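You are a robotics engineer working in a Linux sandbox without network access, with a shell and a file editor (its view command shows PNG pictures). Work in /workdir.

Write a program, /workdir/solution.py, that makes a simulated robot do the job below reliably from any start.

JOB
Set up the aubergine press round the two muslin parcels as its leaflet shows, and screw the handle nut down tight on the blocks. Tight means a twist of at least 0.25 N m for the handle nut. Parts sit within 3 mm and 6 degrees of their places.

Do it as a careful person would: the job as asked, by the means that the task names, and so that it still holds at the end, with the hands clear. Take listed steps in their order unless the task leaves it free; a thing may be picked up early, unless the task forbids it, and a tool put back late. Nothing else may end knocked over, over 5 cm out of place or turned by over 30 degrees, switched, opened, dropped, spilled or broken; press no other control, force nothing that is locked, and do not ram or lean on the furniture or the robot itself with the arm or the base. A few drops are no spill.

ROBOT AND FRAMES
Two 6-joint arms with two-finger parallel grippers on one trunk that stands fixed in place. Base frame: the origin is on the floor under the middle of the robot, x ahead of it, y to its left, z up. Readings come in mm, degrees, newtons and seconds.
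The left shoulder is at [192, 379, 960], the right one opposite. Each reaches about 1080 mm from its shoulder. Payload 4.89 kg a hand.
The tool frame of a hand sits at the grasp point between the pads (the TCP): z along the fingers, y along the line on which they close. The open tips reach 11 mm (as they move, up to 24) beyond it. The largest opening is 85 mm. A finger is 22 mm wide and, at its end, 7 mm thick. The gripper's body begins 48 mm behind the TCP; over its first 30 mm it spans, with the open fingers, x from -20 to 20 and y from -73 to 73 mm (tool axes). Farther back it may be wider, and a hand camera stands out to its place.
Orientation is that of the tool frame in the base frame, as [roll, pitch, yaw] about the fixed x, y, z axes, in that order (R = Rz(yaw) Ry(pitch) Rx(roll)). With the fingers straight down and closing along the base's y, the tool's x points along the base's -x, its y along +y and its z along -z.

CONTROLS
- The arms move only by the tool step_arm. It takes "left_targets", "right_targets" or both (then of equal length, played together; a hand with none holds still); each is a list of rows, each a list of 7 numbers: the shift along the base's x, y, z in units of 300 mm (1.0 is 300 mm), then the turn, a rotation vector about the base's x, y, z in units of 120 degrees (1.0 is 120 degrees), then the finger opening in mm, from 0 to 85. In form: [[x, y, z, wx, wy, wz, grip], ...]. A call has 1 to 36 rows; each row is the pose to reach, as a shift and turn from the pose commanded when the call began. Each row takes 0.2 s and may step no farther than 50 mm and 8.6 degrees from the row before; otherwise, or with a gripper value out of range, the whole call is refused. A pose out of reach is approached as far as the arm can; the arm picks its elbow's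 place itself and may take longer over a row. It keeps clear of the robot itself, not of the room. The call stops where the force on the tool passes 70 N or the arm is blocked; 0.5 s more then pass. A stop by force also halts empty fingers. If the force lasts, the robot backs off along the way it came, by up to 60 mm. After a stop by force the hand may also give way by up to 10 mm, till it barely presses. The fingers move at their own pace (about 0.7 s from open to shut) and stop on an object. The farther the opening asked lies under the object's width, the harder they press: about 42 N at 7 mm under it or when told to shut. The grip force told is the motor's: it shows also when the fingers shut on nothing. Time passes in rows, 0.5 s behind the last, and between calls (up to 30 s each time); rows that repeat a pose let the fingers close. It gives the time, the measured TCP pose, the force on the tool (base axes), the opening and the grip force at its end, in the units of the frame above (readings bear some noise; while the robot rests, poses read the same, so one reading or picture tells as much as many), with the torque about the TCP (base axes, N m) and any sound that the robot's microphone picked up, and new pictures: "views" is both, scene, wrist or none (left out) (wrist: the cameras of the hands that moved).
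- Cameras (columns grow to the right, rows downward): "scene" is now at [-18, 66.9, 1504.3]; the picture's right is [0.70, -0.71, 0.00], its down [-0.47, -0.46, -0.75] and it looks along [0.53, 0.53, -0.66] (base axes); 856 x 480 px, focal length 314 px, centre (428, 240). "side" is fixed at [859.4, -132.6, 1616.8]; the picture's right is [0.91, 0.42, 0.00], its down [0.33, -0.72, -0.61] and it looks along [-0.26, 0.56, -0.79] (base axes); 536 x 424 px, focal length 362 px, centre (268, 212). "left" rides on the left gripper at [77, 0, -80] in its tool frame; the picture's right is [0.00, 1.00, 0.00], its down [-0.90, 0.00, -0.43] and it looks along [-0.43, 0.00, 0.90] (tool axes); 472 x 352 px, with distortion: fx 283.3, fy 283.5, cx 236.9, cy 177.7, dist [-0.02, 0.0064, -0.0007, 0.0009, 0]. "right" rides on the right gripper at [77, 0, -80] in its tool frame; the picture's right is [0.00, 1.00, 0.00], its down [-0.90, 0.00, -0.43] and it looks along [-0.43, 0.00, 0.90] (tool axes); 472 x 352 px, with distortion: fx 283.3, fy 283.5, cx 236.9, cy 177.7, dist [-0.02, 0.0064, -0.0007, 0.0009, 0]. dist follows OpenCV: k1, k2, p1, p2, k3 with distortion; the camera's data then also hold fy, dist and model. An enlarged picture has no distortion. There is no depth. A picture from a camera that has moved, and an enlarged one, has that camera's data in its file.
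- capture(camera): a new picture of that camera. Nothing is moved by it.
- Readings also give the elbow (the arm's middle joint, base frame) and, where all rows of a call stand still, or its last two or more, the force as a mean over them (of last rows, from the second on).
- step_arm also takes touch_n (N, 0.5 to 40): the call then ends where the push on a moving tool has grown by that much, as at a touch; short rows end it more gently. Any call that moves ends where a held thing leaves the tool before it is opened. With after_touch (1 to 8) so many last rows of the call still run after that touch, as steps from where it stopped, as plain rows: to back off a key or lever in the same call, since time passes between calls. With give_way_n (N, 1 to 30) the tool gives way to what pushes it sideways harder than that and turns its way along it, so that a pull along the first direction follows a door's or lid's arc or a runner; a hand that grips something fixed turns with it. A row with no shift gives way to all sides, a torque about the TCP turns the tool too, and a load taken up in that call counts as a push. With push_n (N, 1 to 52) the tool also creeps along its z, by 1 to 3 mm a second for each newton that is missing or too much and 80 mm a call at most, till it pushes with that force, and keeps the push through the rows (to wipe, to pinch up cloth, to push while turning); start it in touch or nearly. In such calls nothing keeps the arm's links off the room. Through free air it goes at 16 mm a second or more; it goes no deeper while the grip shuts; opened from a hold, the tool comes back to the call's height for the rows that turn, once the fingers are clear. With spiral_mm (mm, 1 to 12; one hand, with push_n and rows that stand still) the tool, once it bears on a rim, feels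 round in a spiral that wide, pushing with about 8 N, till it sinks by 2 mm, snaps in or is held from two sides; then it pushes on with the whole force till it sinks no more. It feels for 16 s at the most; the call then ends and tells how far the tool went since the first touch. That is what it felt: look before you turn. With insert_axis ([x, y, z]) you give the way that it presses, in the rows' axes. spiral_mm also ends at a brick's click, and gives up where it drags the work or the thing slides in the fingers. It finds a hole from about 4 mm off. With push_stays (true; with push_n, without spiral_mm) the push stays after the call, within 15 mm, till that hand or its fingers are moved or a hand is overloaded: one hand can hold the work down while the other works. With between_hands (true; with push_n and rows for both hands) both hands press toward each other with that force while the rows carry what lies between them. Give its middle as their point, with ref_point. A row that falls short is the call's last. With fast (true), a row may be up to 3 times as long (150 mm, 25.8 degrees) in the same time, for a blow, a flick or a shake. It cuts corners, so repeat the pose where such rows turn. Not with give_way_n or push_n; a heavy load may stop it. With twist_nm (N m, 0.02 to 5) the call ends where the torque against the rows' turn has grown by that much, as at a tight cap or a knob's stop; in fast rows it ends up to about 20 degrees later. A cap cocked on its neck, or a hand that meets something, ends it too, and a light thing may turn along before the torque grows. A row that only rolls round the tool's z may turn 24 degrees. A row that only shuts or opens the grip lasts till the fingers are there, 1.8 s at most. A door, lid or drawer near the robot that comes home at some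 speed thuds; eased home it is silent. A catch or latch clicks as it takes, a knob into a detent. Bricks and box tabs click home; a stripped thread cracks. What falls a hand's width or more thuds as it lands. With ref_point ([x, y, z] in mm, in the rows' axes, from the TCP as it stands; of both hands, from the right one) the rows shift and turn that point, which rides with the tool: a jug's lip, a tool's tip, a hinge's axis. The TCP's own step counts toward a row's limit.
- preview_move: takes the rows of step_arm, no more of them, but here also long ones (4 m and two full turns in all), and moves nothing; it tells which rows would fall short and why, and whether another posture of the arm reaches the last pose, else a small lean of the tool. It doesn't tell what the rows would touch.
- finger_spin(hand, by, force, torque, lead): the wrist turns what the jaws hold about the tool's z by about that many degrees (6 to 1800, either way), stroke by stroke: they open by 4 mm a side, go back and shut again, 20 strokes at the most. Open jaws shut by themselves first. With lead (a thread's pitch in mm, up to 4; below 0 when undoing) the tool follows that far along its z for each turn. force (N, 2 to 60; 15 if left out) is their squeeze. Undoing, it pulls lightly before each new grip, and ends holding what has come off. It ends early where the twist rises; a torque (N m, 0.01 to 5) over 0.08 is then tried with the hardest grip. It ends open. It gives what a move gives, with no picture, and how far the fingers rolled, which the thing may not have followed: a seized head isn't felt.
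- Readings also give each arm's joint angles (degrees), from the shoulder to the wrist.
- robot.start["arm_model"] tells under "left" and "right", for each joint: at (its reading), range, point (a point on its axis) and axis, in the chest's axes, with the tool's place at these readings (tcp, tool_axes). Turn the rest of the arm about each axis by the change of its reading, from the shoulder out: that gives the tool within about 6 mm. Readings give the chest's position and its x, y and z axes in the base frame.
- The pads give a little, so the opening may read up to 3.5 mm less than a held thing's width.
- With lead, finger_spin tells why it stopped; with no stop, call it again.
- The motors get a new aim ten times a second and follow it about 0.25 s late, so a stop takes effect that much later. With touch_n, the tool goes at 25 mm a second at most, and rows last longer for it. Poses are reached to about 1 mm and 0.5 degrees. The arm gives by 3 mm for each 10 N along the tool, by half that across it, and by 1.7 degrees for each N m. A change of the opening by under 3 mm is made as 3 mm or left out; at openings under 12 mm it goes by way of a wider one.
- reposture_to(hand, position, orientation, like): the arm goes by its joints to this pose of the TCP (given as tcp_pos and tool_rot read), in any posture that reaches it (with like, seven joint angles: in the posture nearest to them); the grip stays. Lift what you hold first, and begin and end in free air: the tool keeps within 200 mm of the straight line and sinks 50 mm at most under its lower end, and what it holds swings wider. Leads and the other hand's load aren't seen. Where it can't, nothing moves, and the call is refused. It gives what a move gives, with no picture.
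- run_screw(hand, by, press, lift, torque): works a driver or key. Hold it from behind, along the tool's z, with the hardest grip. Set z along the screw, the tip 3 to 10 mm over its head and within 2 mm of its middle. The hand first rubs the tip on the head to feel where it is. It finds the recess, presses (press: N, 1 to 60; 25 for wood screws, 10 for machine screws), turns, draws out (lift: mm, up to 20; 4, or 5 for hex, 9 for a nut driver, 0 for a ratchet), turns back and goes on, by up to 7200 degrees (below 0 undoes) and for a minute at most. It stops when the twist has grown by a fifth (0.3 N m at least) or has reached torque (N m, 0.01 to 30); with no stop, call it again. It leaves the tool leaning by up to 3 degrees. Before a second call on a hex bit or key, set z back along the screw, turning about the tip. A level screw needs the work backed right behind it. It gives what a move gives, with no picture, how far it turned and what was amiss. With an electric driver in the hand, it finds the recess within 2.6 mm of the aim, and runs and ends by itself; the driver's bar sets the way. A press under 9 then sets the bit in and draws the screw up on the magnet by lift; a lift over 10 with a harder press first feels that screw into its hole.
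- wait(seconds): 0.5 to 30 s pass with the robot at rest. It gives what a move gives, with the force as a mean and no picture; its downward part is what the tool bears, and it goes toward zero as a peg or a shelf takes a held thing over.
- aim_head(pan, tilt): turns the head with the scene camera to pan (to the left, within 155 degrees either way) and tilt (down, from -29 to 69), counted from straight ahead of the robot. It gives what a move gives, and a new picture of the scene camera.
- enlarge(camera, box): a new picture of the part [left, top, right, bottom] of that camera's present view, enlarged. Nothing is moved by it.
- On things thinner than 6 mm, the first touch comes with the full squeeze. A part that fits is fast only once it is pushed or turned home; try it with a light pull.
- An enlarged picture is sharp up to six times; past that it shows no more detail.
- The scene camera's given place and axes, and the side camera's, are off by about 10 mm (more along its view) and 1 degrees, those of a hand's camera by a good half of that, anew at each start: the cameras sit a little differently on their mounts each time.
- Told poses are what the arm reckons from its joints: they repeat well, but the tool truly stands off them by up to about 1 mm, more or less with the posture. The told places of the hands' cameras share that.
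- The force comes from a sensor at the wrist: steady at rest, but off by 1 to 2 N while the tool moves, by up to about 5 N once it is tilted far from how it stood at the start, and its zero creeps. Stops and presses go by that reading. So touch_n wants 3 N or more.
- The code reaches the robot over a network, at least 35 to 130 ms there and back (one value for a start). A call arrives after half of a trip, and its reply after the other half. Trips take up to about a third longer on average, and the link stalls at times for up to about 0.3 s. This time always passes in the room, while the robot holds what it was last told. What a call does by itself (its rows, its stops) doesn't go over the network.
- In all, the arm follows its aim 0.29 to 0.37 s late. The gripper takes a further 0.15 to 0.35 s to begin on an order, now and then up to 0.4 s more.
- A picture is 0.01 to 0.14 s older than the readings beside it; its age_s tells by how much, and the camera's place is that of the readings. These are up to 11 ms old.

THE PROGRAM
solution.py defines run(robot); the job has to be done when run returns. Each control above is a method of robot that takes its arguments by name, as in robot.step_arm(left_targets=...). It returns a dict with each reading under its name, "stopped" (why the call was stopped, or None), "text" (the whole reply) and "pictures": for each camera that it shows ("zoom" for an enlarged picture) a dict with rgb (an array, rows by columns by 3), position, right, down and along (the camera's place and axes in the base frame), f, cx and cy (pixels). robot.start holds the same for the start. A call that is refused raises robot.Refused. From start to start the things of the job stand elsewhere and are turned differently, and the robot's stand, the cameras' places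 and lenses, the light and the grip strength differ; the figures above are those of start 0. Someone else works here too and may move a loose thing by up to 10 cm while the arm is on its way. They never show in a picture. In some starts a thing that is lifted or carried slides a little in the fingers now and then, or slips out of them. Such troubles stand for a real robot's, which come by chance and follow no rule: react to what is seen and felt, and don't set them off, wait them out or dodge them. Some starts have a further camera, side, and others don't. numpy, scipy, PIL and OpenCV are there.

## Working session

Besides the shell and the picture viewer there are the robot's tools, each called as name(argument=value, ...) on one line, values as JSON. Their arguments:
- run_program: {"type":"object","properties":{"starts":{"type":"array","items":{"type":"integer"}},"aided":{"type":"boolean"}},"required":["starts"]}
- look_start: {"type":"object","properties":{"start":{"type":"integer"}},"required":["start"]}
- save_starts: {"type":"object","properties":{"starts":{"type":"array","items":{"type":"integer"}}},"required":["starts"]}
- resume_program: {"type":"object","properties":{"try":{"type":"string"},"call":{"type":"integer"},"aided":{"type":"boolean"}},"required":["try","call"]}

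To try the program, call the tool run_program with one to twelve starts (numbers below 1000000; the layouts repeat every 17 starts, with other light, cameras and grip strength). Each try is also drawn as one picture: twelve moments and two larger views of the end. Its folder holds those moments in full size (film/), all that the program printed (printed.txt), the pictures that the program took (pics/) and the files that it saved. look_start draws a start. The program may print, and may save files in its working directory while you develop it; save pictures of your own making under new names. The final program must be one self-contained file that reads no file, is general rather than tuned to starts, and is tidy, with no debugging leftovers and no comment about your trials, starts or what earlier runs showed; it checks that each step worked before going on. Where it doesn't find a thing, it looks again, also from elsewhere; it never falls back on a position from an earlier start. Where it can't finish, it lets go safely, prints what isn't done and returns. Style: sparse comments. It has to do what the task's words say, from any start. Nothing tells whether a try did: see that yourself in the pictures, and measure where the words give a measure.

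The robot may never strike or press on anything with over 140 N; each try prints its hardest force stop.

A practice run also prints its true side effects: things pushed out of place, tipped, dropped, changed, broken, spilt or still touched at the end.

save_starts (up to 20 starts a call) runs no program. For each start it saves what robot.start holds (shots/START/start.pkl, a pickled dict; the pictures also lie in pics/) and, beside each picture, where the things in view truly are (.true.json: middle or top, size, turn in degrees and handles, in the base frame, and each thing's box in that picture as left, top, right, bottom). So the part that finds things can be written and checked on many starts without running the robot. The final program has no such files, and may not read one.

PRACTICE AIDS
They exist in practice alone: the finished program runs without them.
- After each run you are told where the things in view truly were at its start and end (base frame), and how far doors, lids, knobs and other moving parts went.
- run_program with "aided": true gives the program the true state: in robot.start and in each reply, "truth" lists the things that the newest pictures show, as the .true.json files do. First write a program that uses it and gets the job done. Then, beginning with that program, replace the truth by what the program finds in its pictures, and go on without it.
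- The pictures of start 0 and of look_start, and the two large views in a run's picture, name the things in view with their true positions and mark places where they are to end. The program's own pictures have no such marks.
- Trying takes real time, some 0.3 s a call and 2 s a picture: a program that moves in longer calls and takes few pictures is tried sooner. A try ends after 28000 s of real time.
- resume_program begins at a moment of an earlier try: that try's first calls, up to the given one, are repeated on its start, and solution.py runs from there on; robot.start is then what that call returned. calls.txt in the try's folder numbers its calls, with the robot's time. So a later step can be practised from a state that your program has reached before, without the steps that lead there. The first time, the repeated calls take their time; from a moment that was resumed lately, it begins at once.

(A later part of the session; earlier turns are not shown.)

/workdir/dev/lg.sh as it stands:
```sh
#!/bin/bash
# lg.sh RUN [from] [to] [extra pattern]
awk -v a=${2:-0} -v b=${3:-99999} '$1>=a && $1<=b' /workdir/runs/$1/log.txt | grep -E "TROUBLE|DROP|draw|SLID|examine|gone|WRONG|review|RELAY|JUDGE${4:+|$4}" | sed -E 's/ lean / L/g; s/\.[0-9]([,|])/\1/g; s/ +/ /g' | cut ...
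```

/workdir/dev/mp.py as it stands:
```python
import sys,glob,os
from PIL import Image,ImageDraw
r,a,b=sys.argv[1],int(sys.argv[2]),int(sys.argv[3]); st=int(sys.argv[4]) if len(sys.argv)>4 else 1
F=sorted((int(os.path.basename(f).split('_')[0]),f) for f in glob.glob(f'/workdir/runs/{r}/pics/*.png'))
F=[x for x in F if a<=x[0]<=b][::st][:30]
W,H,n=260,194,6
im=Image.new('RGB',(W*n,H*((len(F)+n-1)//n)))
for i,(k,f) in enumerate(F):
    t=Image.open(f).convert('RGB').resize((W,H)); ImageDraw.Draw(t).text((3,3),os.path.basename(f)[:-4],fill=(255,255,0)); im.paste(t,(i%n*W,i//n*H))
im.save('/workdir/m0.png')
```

```bash
cd /workdir/dev; ./lg.sh 051_start62 0 99999 'rescue|found' | head -150
```

```text
 42 100s found stave(888,242,795|176.8 L0.0) 2.44
 42 100s found stave(894,302,795|112.0 L0.0) 2.44
 42 100s found stave(987,262,790|129.2 L0.0) 2.31
 42 100s found stave(798,354,795|17.8 L0.0) 2.28
 42 100s found stave(849,158,795|90.5 L0.0) 2.24
 42 100s found stave(882,204,795|153.4 L0.0) 2.23
 42 100s found hoop(736,227,754|-0.0 L0.0) 2.14
 42 100s found stave(896,134,795|112.2 L0.0) 1.92
 42 100s found stave(945,172,795|57.6 L0.0) 1.82
 42 100s found half board(830,-219,758|-84.6 L0.0) 2.40
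 42 100s found half board(809,-349,758|-93.9 L0.0) 2.10
 42 100s found block(719,-192,757|86.3 L0.0) 2.04
 42 100s found parcel(888,-238,771|-94.3 L0.0) 1.86
 42 100s found parcel(879,-354,771|-93.1 L0.0) 1.77
 42 100s found block(716,-245,757|86.2 L0.0) 1.75
 42 100s found handle nut(677,-340,763|63.0 L0.0) 1.72
 92 230s DROP stave 11 16 stave(751,59,853|-178.2 L0.1)
 92 230s TROUBLE forced drop
 109 263s review 2 13
 116 288s examine stave(736,121,773|119.5 L80.2) 0.35 stave(734,133,753|80.1 L87.9) 0.90 0.75
 116 288s found stave(734,133,753|80.1 L87.9) 1.24
 116 288s rescue stave(734,133,753|80.1 L87.9) -0.04 left 9.35 32 47 PASS True [645.88 273. 825.3 ] 46.05 12 [753.1 47.2 751.51]
 135 342s hold [11.01 0.06 -0.61 0.08 -7.44 0.05] 0.69 12.10 [1.3 7.5] 0.54 0.26 SLID
 139 349s hold [ 2.8 0.05 -1.34 0.03 -1.88 0.05] 0.76 12.10 [1.55 1.5 ] 0.68 0.49 SLID
 144 356s TROUBLE a stave seems to sit wrong
 161 384s review 2 13
 168 409s examine stave(705,46,783|-26.0 L83.7) 0.92 stave(705,46,783|-31.6 L83.7) 0.94 0.55
 168 409s found stave(705,46,783|-25.7 L83.7) 2.02
 295 680s DROP hoop 9 17 hoop(755,24,933|-73.9 L0.3)
 295 680s TROUBLE forced drop
 312 712s review 10 5
 319 738s examine hoop(735,136,754|3.5 L0.0) 0.46 hoop(735,135,763|3.6 L9.7) 0.97 0.89
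 319 738s found hoop(735,135,763|3.6 L9.7) 1.37
 344 800s DROP half board 20 29 half board(728,-26,930|76.7 L0.1)
 344 800s TROUBLE forced drop
 360 830s review 11 4
 374 894s review 11 4
 380 934s examine half board(785,-101,764|177.4 L77.8) 0.41 half board(787,-98,758|-176.0 L86.3) 0.50 0.32
 386 953s examine half board(790,-102,760|-179.2 L78.1) 0.43 half board(790,-102,761|-179.0 L76.9) 0.43 0.25
 412 1064s examine half board(803,-127,775|164.4 L59.0) 0.22 half board(800,-91,772|-156.5 L86.4) 0.44 0.18
 418 1082s examine half board(804,-126,776|143.2 L55.8) 0.25 half board(802,-90,766|-140.8 L72.9) 0.44 0.21
 446 1189s TROUBLE the right arm didn't arrive (stopped in row 8 (right hand): the held thing left the tool; the commanded pose is now the measured on
 462 1220s examine half board(796,-268,758|-61.9 L0.0) 0.82 half board(797,-268,758|-61.9 L1.4) 0.84 0.70
 462 1220s found half board(797,-268,758|-61.9 L0.0) 2.21
 470 1256s TROUBLE the right arm didn't arrive (stopped in row 19 (right hand): the held thing left the tool; the commanded pose is now the measured o
 486 1284s review 11 3
 492 1306s examine half board(757,-131,777|-19.6 L81.2) 0.33 half board(784,-149,760|-47.9 L20.1) 0.86 0.69
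 492 1306s found half board(784,-149,760|-47.9 L20.1) 1.24
 492 1306s gone block(719,-192,757|86.3 L0.0)
 498 1330s examine block(718,-198,757|84.9 L0.0) 0.92 block(718,-197,754|84.8 L0.3) 0.93 0.85
 498 1330s found block(718,-197,756|84.8 L0.0) 1.83
 498 1330s plan 11 half board(784,-149,760|-47.9 L20.1) right 15.00 12 28 6.66 RELAY [714.2 215.72]
 539 1449s review 12 3
 545 1472s examine half board(717,-14,842|-72.6 L40.2) 0.54 half board(716,-14,843|-73.2 L41.8) 0.55 0.39
 551 1490s examine half board(715,-8,853|-88.5 L51.8) 0.47 half board(716,-4,841|-99.8 L36.0) 0.63 0.45
 551 1490s found half board(716,-4,841|-99.8 L36.0) 1.13
 554 1533s draw half board(716,-4,841|-99.8 L36.0) [13.98 -0.65] left 5.00 [ 0.34 0.05 -5.04] [ 0.4 -0.2 -0.5] None
 555 1535s drawn [16.74 -0.35 -7.44] [-0.2 -0.2 -0.1] None
 556 1537s TROUBLE no half board can be brought to its place
 574 1570s review 12 3
 580 1594s examine half board(716,-3,849|-89.5 L65.3) 0.52 half board(725,-10,849|-87.8 L13.3) 0.59 0.36
 580 1594s found half board(725,-10,849|-87.8 L13.3) 1.13
 592 1625s review 12 3
 599 1653s examine half board(716,5,847|-90.0 L66.7) 0.38 half board(725,0,848|-87.3 L11.2) 0.62 0.38
 605 1672s examine half board(716,6,846|-91.2 L68.0) 0.40 half board(714,-9,845|-84.4 L39.5) 0.60 0.43
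 612 1713s examine half board(785,-99,765|179.5 L80.7) 0.48 half board(785,-99,765|179.5 L78.8) 0.53 0.30
 618 1732s examine half board(780,-100,763|178.8 L80.3) 0.42 half board(780,-99,762|179.6 L81.6) 0.44 0.26
 630 1763s review 12 3
 644 1826s review 12 3
 670 1961s examine half board(801,-122,774|160.8 L44.0) 0.26 half board(782,-97,767|-169.7 L83.1) 0.48 0.29
 691 2038s TROUBLE no half board can be brought to its place
 708 2085s review 12 3
 714 2110s examine half board(724,-5,852|-89.7 L19.3) 0.49 half board(724,-7,850|-89.2 L24.1) 0.61 0.37
 714 2110s found half board(724,-7,850|-89.2 L24.1) 1.13
 717 2152s draw half board(724,-7,850|-89.2 L24.1) [-10.03 9.77] left 5.00 [-0.02 0.07 -4.74] [ 0.9 0.4 -0.6] None
 718 2154s drawn [-12.02 12.07 -7.64] [ 0.9 0.4 -0.5] None
 719 2156s TROUBLE no half board can be brought to its place
 737 2189s review 12 3
 743 2213s examine half board(716,-6,850|-87.4 L66.5) 0.50 half board(719,-12,846|-73.9 L28.0) 0.60 0.41
 743 2213s found half board(719,-12,846|-73.9 L28.0) 1.17
 755 2243s review 12 3
 761 2266s examine half board(716,-6,847|-94.5 L41.3) 0.53 half board(716,-12,842|-75.1 L38.7) 0.57 0.41
 767 2283s examine half board(724,-5,852|-90.2 L15.8) 0.49 half board(724,-7,849|-88.9 L23.0) 0.60 0.37
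 773 2317s examine half board(784,-100,761|178.3 L79.8) 0.40 half board(783,-97,769|-173.2 L88.9) 0.47 0.24
 785 2347s review 12 3
 791 2387s examine half board(783,-100,762|178.6 L79.5) 0.45 half board(782,-99,761|-180.0 L78.8) 0.43 0.26
 805 2428s review 12 3
 811 2468s examine half board(754,-95,776|-118.0 L66.4) 0.42 half board(781,-99,760|-178.1 L78.5) 0.46 0.28
 817 2486s examine half board(756,-91,781|-141.3 L70.4) 0.41 half board(784,-98,769|-176.5 L86.0) 0.46 0.25
 858 2651s TROUBLE no half board can be brought to its place
 875 2698s review 12 3
 881 2720s examine half board(724,-5,852|-89.3 L19.4) 0.51 half board(716,-6,842|-99.5 L37.6) 0.55 0.39
 887 2739s examine half board(724,-5,852|-89.0 L14.8) 0.50 half board(720,10,848|-118.1 L35.8) 0.62 0.36
 887 2739s found half board(720,10,848|-118.1 L35.8) 1.06
 890 2781s draw half board(720,10,848|-118.1 L35.8) [ -5.06 -13.05] left 5.00 [ 0.83 0.59 -4.34] [ 0.6 0.4 -0.6] None
 891 2783s drawn [ -5.07 -15.21 -6.94] [ 0.1 0.3 -0.9] None
 892 2785s TROUBLE no half board can be brought to its place
 910 2820s review 12 3
 916 2845s examine half board(724,-5,852|-90.1 L18.5) 0.54 half board(715,-8,839|-97.3 L26.3) 0.62 0.43
 916 2845s found half board(715,-8,839|-97.3 L26.3) 1.02
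 930 2885s review 12 3
 936 2908s examine half board(716,-0,847|-92.0 L66.0) 0.50 half board(726,-13,845|-89.2 L9.9) 0.61 0.38
 942 2926s examine half board(715,-4,844|-86.2 L34.6) 0.55 half board(715,-4,844|-86.0 L34.4) 0.55 0.39
```

```bash
cd /workdir/dev; awk '$1>=554 && $1<=650' ../runs/051_start59/log.txt | cut -c1-200; python3 mp.py 051_start59 596 650
```

```text
 554 1333s pan [-0.27 -0.66 -0.21] 0.91
 554 1333s   other 11 [-0.66  0.46  0.01] 0.43 0.91
 554 1333s placed 12 [-0.42  0.38  0.22] 0.57 0.93
 554 1333s skew [0.1  1.22] 0.99
 554 1333s === ck 13
 554 1333s plan 13 block(717.8,-304.4,757.0|92.6 lean 0.0) right 10.00 72 85 2.26 direct
 556 1340s look block(718.5,-305.6,757.0|92.6 lean 0.0) [ 0.7  -1.22 -0.  ] 0.95
 557 1343s down [-0.2  -0.25 -0.86  0.01 -0.1   0.08] [-0.1  0.2  0.7] None
 558 1343s look block(718.4,-305.4,757.0|92.6 lean 0.0) [-0.02  0.15  0.  ] 0.99
 559 1346s grip 71.90 42.50 [0.2 0.  1.3]
 561 1347s hold [ 0.   -0.41 -0.03 -0.01 -0.02 -0.  ] 0.99 71.90 [-0.  0.] 0.94 0.94
 564 1357s   SOUND heard: thud
 565 1359s DROP block 28 30 block(771.1,-140.1,885.4|-88.5 lean 0.2)
 565 1359s TROUBLE forced drop
 569 1364s === ck 13
 575 1376s tray [-0.87  0.22  0.02] 0.97
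 575 1376s find_pan pan(778.6,-114.2,812.5|91.7 lean 0.0) 0.77
 581 1389s pan [-0.42  0.04 -0.24] 0.75
 581 1389s skew [0.61 1.1 ] 0.93
 581 1389s review 13 2
 587 1410s examine block(743.8,-188.7,777.6|94.4 lean 5.7) 0.77 block(743.9,-187.3,777.1|94.2 lean 2.2) 0.92 0.77
 587 1410s found block(743.9,-187.3,777.1|94.2 lean 2.2) 1.53
 587 1410s === ck 13
 587 1410s plan 13 block(702.6,-389.8,757.0|93.4 lean 0.0) right 10.00 72 85 2.22 direct
 590 1425s look block(703.0,-390.2,757.0|93.8 lean 0.0) [ 0.35 -0.39 -0.  ] 0.89
 591 1428s down [ 0.01 -0.25 -0.17 -0.32 -0.1  -0.09] [ 0.5  0.3 -0.4] None
 592 1428s look block(703.1,-390.6,757.0|93.9 lean 0.0) [ 0.13 -0.39  0.  ] 0.83
 593 1431s grip 71.90 43.40 [1.  0.8 1. ]
 595 1433s hold [-0.02  0.16  0.01  0.01  0.01  0.02] 0.83 71.90 [-0.  -1.5] 0.77 0.76
 597 1436s hold [-0.01  0.04 -0.01  0.01  0.02  0.03] 0.79 71.90 [-0.  -1.5] 0.82 0.81
 597 1436s pan [ 0.57 -0.34  0.11] 0.87
 598 1441s set [ 0.05 -0.15 -0.48 -0.16 -0.04  0.1 ] [1.2 0.7 0.4] [-0.1   0.2  -0.04] stopped in row 14 (right
 599 1441s pan [0.51 0.07 0.09] 0.92
 599 1441s seat [ 0.28 -0.8   0.  ] 0.17 height 0.59 0.82
 602 1444s pan [-0.    0.38  0.03] 0.89
 602 1444s placed 13 [ 0.24 -0.03  0.02] 0.15 0.87
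 602 1444s skew [0.46 0.57] 0.96
 602 1444s === ck 14
 602 1444s plan 14 block(744.1,-186.3,777.1|94.4 lean 2.2) right 20.00 72 85 3.71 direct
 605 1453s look block(743.3,-185.0,777.1|93.3 lean 2.2) [-0.81  1.31  0.  ] 0.82
 606 1456s down [ 0.55 -0.45 -0.51  0.19  0.08 -0.17] [-0.6  0.3  0.6] None
 607 1456s look block(742.9,-184.4,777.1|93.3 lean 2.2) [-0.37  0.64  0.  ] 0.84
 608 1459s grip 71.90 42.70 [-0.6  0.3  0.9]
 610 1460s hold [ 0.06 -0.05  0.08  0.02 -0.04 -0.04] 0.75 71.90 [-0.  0.] 0.81 0.82
 612 1465s hold [ 0.09 -0.06  0.12 -0.01 -0.04  0.02] 0.83 71.90 [-0.  -1.5] 0.83 0.81
 612 1465s pan [-1.23 -0.52  0.04] 0.84
 613 1468s set [ -7.13   0.4  -13.84   0.32   0.05  -0.02] [-0.9  2.7  0.2] [ 0.1  -0.06  0.03] stopped in row 8 (right 
 614 1468s pan [-0.04  0.21 -0.1 ] 0.86
 614 1468s seat [-0.18  1.86 15.06] 0.23 height 15.06 0.56
 616 1470s hold [ 0.04 -0.07  0.06 -0.04 -0.04  0.08] 0.73 71.90 [-0.  -1.5] 0.85 0.84
 616 1470s pan [-0.13 -0.27 -0.24] 0.80
 617 1472s set [-10.81  -0.   -24.31   0.22  -0.4   -0.43] [-1.   1.   0.3] [ 0.   -0.08 -0.01] stopped in row 4 (right 
 618 1472s pan [ 0.02  0.15 -0.09] 0.84
 618 1472s seat [-0.15  1.95 26.48] 0.63 height 26.48 0.77
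 620 1473s hold [ 0.05  0.06  0.06 -0.04 -0.06  0.08] 0.83 71.90 [-0.  -1.5] 0.91 0.91
 620 1473s pan [-0.02 -0.09  0.03] 0.81
 621 1476s set [-11.01   0.23 -24.36   0.24  -0.46  -0.2 ] [-1.2  3.4 -0.6] [ 0.05 -0.17 -0.01] stopped in row 5 (right 
 622 1476s pan [ 0.01 -0.01 -0.08] 0.84
 622 1476s seat [-0.59  2.13 26.89] 0.52 height 26.89 0.80
 623 1477s TROUBLE the block doesn't go into its place
 629 1487s hold [-0.    0.02  0.02 -0.04 -0.02  0.09] 0.83 71.90 [-0.  0.] 0.95 0.95
 630 1492s set_down [ 0.49 -0.01 -1.34 -0.43  0.02 -0.12] [-0.3 -0.3  1. ] stopped in row 22 (right
 632 1495s === ck 14
 638 1506s tray [ 0.16  0.19 -0.06] 0.97
 638 1506s find_pan pan(778.6,-114.1,812.5|92.0 lean 0.0) 0.79
 644 1520s pan [ 0.   -0.06 -0.19] 0.71
 644 1520s skew [0.46 0.57] 0.30
 644 1520s review 13 2
 644 1520s gone block(899.2,-194.5,752.0|60.0 lean 0.0)
 650 1541s examine block(898.5,-198.8,752.0|60.6 lean 0.0) 0.96 block(898.9,-198.2,750.3|60.7 lean 1.3) 0.99 0.86
 650 1541s found block(898.7,-198.4,751.4|60.5 lean 0.0) 1.51
```

```bash
cd /workdir; cat src/a_shapes.py
```

```text
"""Sets up the aubergine press in the leaflet's order and tightens its handle nut.

Lengths are in mm, angles in degrees, poses are 4x4 matrices in the base frame.
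"""
from collections import Counter, namedtuple
from functools import cached_property, lru_cache
from itertools import islice, product

import cv2
import numpy as np
from numpy.linalg import inv, norm
from scipy.ndimage import gaussian_filter, maximum_filter
from scipy.optimize import least_squares, linear_sum_assignment
from scipy.spatial import ConvexHull
from scipy.spatial.transform import Rotation

TABLE, TRAY = 740.0, 745.0
HANDS = ("left", "right")
UP = np.array([0.0, 0.0, 1.0])


class Trouble(Exception):
    """A step went wrong; it may be tried again after a fresh look at the spot."""

    def __init__(self, message, spot=None):
        super().__init__(message)
        self.spot = spot


class DeadEnd(Trouble):
    pass


class Lost(Trouble):
    def __init__(self, body):
        super().__init__(f"the {body.shape.name} isn't where it was", body.middle)


# ---------------------------------------------------------------- poses

def shift(x=0.0, y=0.0, z=0.0):
    pose = np.eye(4)
    pose[:3, 3] = x, y, z
    return pose


def turn(x=0.0, y=0.0, z=0.0):
    pose = np.eye(4)
    pose[:3, :3] = Rotation.from_rotvec([x, y, z], degrees=True).as_matrix()
    return pose


def at(x, y, z, yaw=0.0):
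    return shift(x, y, z) @ turn(z=yaw)


def twist(six):
    return shift(*six[:3]) @ turn(*six[3:])


def untwist(pose):
    return np.r_[pose[:3, 3], Rotation.from_matrix(pose[:3, :3]).as_rotvec(degrees=True)]


def apply(pose, points):
    return np.asarray(points, float) @ pose[:3, :3].T + pose[:3, 3]


def raised(pose, height):
    return shift(z=height) @ pose


def wrap(angle, period=360.0):
    return (angle + period / 2) % period - period / 2


def heading(vector):
    return np.degrees(np.arctan2(vector[1], vector[0]))


def lean(pose):
    return np.degrees(np.arccos(min(1.0, abs(pose[2, 2]))))


DOWN = turn(y=180)


# ---------------------------------------------------------------- shapes

def line(a, b, faces=(UP, UP), smooth=False, step=3.0):
    """Edge samples; a row holds point, tangent, both face normals and a flag for rounded edges."""
    a, b = np.array(a, float), np.array(b, float)
    count = int(np.clip(round(norm(b - a) / step), 1, 24))
    points = a + np.outer((np.arange(count) + 0.5) / count, b - a)
    return np.c_[points, np.tile(np.r_[(b - a) / norm(b - a), faces[0], faces[1], smooth], (count, 1))]


def arc(radius, count=24, start=0.0, end=360.0):
    angles = np.radians(np.linspace(start, end, count, endpoint=end - start < 360))
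    return radius * np.c_[np.cos(angles), np.sin(angles)]


def rectangle(x0, x1, y0, y1):
    return np.array([(x0, y0), (x1, y0), (x1, y1), (x0, y1)], float)


def outline(corners, z):
    return np.vstack([line((*a, z), (*b, z)) for a, b in zip(corners, np.roll(corners, -1, 0))])


def circle(radius, z, face=1, wall=0):
    """The round edge between a level face that looks up or down and a wall that looks out or in."""
    count = int(np.clip(2 * radius, 16, 96))
    edges = outline(arc(radius / np.cos(np.pi / count), count), z)
    edges[:, 6:9], edges[:, 9:12] = face * UP, wall * edges[:, :3] * (1, 1, 0) / radius
    return edges


def prism(corners, z0, z1):
    return np.array([(x, y, z) for x, y in corners for z in (z0, z1)])


def box(x0, x1, y0, y1, z0, z1):
    return prism(rectangle(x0, x1, y0, y1), z0, z1)


def segment(radius, flat, trim=0.0):
    """A disc's part beyond y = flat, with its two tips cut off by trim."""
    start = np.degrees(np.arcsin(flat / radius)) + trim
    corners = arc(radius, 17, start, 180 - start)
    return np.vstack([corners, [(x, flat) for x in corners[[-1, 0], 0]]]) if trim else corners


def moved_edges(pose, edges):
    vectors = edges[:, 3:12].reshape(-1, 3, 3) @ pose[:3, :3].T
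    return np.c_[apply(pose, edges[:, :3]), vectors.reshape(-1, 9), edges[:, 12]]


def convex(points):
    """Face planes and edge samples of the points' convex hull."""
    hull = ConvexHull(points)
    edges = []
    for i, neighbours in enumerate(hull.neighbors):
        for k, j in enumerate(neighbours):
            faces = hull.equations[[i, j], :3]
            if j > i and faces[0] @ faces[1] < 0.9999:
                a, b = points[np.delete(hull.simplices[i], k)]
                edges.append(line(a, b, faces, faces[0] @ faces[1] > 0.68))
    return np.unique(hull.equations.round(4) + 0.0, axis=0), np.vstack(edges)


class Shape:
    """A union of convex pieces, with the edges that a camera can find on it.

    It looks the same after a turn by period; tint is its colour's difference from the table's.
    """

    def __init__(self, name, pieces, edges=None, marks=(), period=360, tint=None):
        planes, own = zip(*map(convex, pieces))
        self.name, self.period, self.tint = name, period, tint
        self.planes = np.vstack(planes)
        self.first = np.cumsum([0] + [len(p) for p in planes[:-1]])
        self.corners = np.vstack(pieces)
        self.points = np.vstack([self.corners] + [e[:, :3] for e in own] + [p.mean(0) for p in pieces])
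        self.edges = np.vstack([*(own if edges is None else edges), *marks])
        self.middle = (self.corners.min(0) + self.corners.max(0)) / 2
        self.radius = norm(self.corners - self.middle, axis=1).max()

    @cached_property
    def core(self):
        """Points spread through the shape's inside."""
        points = np.random.default_rng(0).uniform(self.corners.min(0), self.corners.max(0), (3000, 3))
        return points[self.distance(points) < -1][:40]

    def distance(self, points):
        heights = points @ self.planes[:, :3].T + self.planes[:, 3]
        return np.maximum.reduceat(heights, self.first, axis=1).min(1)

    def hides(self, points, eye):
        near = points @ self.planes[:, :3].T + self.planes[:, 3] + 0.25
        rate = self.planes[:, :3] @ eye + self.planes[:, 3] + 0.25 - near + 1e-9
        cross = -near / rate
        enter = np.maximum.reduceat(np.where(rate < 0, cross, 0), self.first, axis=1)
        leave = np.minimum.reduceat(np.where(rate > 0, cross, 1), self.first, axis=1)
        return (np.maximum(enter, 0) < np.minimum(leave, 1)).any(1)


class Body:
    def __init__(self, shape, pose):
        self.shape, self.pose = shape, pose

    @property
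    def middle(self):
        return apply(self.pose, self.shape.middle)

    @property
    def heights(self):
        z = apply(self.pose, self.shape.corners)[:, 2]
        return z.min(), z.max()

    def distance(self, points):
        return self.shape.distance(apply(inv(self.pose), points))

    def overlap(self, others):
        """The share of the body that lies inside the others."""
        core = apply(self.pose, self.shape.core)
        return np.any([other.distance(core) < 0 for other in others], axis=0).mean()

    def gap(self, other, limit=30.0):
        """A lower bound of the distance between two bodies, at most limit."""
        gap = limit
        if norm(self.middle - other.middle) < self.shape.radius + other.shape.radius + limit:
            for a, b in ((self, other), (other, self)):
                points = apply(inv(a.pose) @ b.pose, b.shape.points)
                low, high = a.shape.corners.min(0) - limit, a.shape.corners.max(0) + limit
                points = points[((points > low) & (points < high)).all(1)]
                if len(points):
                    gap = min(gap, a.shape.distance(points).min())
        return gap


# Heights over the pan's foot, and the radii of the slots and of the blocks' seats.
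SLOT_FLOOR, PLATFORM, SPINDLE_TOP = 11.5, 25.5, 146.0
SLOT_RADIUS, SEAT_OFFSET = 54.25, 17.6
SPOUT = box(-6, 6, -99, -92, 22, 23)


def pan_shape():
    spindle = prism(arc(5.9), PLATFORM, SPINDLE_TOP - 1)
    slot = np.vstack([outline(rectangle(47.6, 60.9, -16.7, 16.7), PLATFORM),
                      line((64.3, -16.7, PLATFORM), (64.3, 16.7, PLATFORM)),
                      line((64.3, 16.7, PLATFORM), (57.3, 33.7, PLATFORM))])
    rod = convex(spindle)[1]
    edges = [moved_edges(turn(z=a), slot) for a in range(0, 360, 45)]
    edges += [circle(86.3, 26.8), rod[(rod[:, 12] > 0) & (rod[:, 2] > 40)]]
    edges += [line((-45, y, PLATFORM + 7), (45, y, PLATFORM + 7)) for y in (-2.9, 2.9)]
    return Shape("pan", [prism(arc(86.5), 0, PLATFORM), box(-45, 45, -3, 3, PLATFORM, PLATFORM + 7),
                         spindle, box(-11, 11, -103, -86, 16, PLATFORM)], edges, period=45, tint=(78, -14))


def hoop_shape():
    pieces = [prism(np.vstack([arc(inner, 2, a, a + 22.5), arc(67, 2, a, a + 22.5)]), low, 19)
              for a in np.arange(0, 360, 22.5) for inner, low in ((52, 14), (64, 0))]
    edges = [circle(66.1, 19, 1, 1), circle(51.4, 19, 1, -1), circle(66.8, 0, -1, 1)]
    return Shape("hoop", pieces, edges, period=5, tint=(10, -9))


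def nut_shape():
    ball = np.vstack([prism(arc(7.5 * np.cos(a), 12), -7.5 * np.sin(a), 7.5 * np.sin(a)) for a in (0.3, 0.8, 1.3)])
    bar = apply(shift(z=26) @ turn(y=90), prism(arc(5, 16), -43, 43))
    flange = np.vstack([prism(arc(28, 32), 0, 3), prism(arc(14, 32), 0, 8)])
    hub = prism(arc(14, 32), 0, 36.5)
    return Shape("handle nut", [hub, flange, bar, ball + (48, 0, 26), ball + (-48, 0, 26)],
                 marks=[circle(6.1, 36.5)], period=180, tint=(78, -14))


def parcel_shape():
    layers = ((4.4, 0), (1.3, 1.3), (0, 4.4), (0, 49.4), (0.75, 51.1), (2.5, 51.9))
    points = [(x, y, z) for inset, z in layers for x, y in segment(43.2 - inset, 7.6 + inset, 9.7)]
    return Shape("parcel", [np.array(points)], tint=(18, -21))


def tray_shape(a, b, racks=()):
    """A tray's rim and its slotted racks, without its floor."""
    pieces = [box(-a, a, y, y + 5, 0, 10) for y in (-b, b - 5)] + [box(x, x + 5, -b, b, 0, 10) for x in (-a, a - 5)]
    for y in racks:
        pieces += [box(-114.5, 114.5, y + side, y + side + 5, 5, 19) for side in (-11.7, 6.7)]
        pieces += [box(*np.clip((x - 13, x + 13), -114.5, 114.5), y - 11.7, y + 11.7, 5, 19)
                   for x in range(-120, 121, 60)]
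    edges = convex(box(-a, a, -b, b, 0, 10))[1]
    edges[:, 12] = True
    return Shape("tray", pieces, [edges[edges[:, 5] == 0]])


TRAYS = tray_shape(134, 159, (45, 115)), tray_shape(129, 149)
PAN, HOOP, NUT, PARCEL = pan_shape(), hoop_shape(), nut_shape(), parcel_shape()
STAVE = Shape("stave", [box(-16, 16, -6, 6, 0, 100)], period=180, tint=(31, -42))
BLOCK = Shape("block", [box(-10, 10, -36, 36, 0, 24)], period=180, tint=(50, -39))
BOARD = Shape("half board", [prism(segment(45.6, 7.6), 0, 9.5), box(-32, 32, 18.6, 30.6, 9.5, 22)]
              + [box(a, b, 18.6, 30.6, 22, 26) for a, b in ((-32, -29), (-6.2, 6.2), (29, 32))], tint=(29, -44))
LEAFLET = Shape("leaflet", [np.array([(x, y, z) for x in (-218.0, 218.0)
                                      for y, z in ((-4, 0), (148, 268), (200, 0))])])
# What bounds the table, in a frame over its middle line, FRONT behind its front edge.
HALF_WIDTH, FRONT = 665, 190
ROOM = Shape("room", [box(HALF_WIDTH, 900, -1500, 800, -700, 1500), box(-900, -HALF_WIDTH, -1500, 800, -700, 400),
                      box(-900, 900, 480, 800, -700, 1500), box(-700, 700, 300, 500, 0, 160)])
PARKED_ARM = Shape("parked arm", [box(-60, 170, -60, 60, -320, 20)])


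def tip_reach(opening):
    """How far the fingertips stand beyond the TCP."""
    return 11 + 0.925 * (np.sqrt(57.15 ** 2 - (opening / 2 - 4.9) ** 2) - 43.05)


@lru_cache(maxsize=None)
def gripper(opening):
    half, tip = opening / 2, tip_reach(opening)
    knee = 68 + 0.06 * opening
    links = [(11, rectangle(half, half + 6.7, tip - 37.5, tip)),
             (8, rectangle(half + 6.5, half + 12.5, tip - 40, tip - 6)),
             (13.5, np.array([(1.5, -38), (13, -38), (30, -46), (33, -52), (24, -58), (1.5, -48)]) + (half, tip)),
             (15, [(half + 33, tip - 50), (half + 20, tip - 56), (38, -95), (knee, -68 - opening / 4), (knee, -100)]),
             (19.5, [(half + 2, tip - 41), (half + 14, tip - 41), (half + 14, tip - 49), (7, -77), (19, -77)])]
    pieces = [np.array([(x, side * y, z) for x in (-width, width) for y, z in corners], float)
              for side in (-1, 1) for width, corners in links]
    pieces += [box(-20, 20, -40, 40, -98, -48), prism(arc(44, 8), -200, -95),
               box(-60, -36, -20, 20, -122, -78), box(60, 104, -18, 18, -113, -70)]
    shape = Shape("gripper", pieces)
    shape.fingers = Shape("fingers", pieces[:11])
    return shape
```

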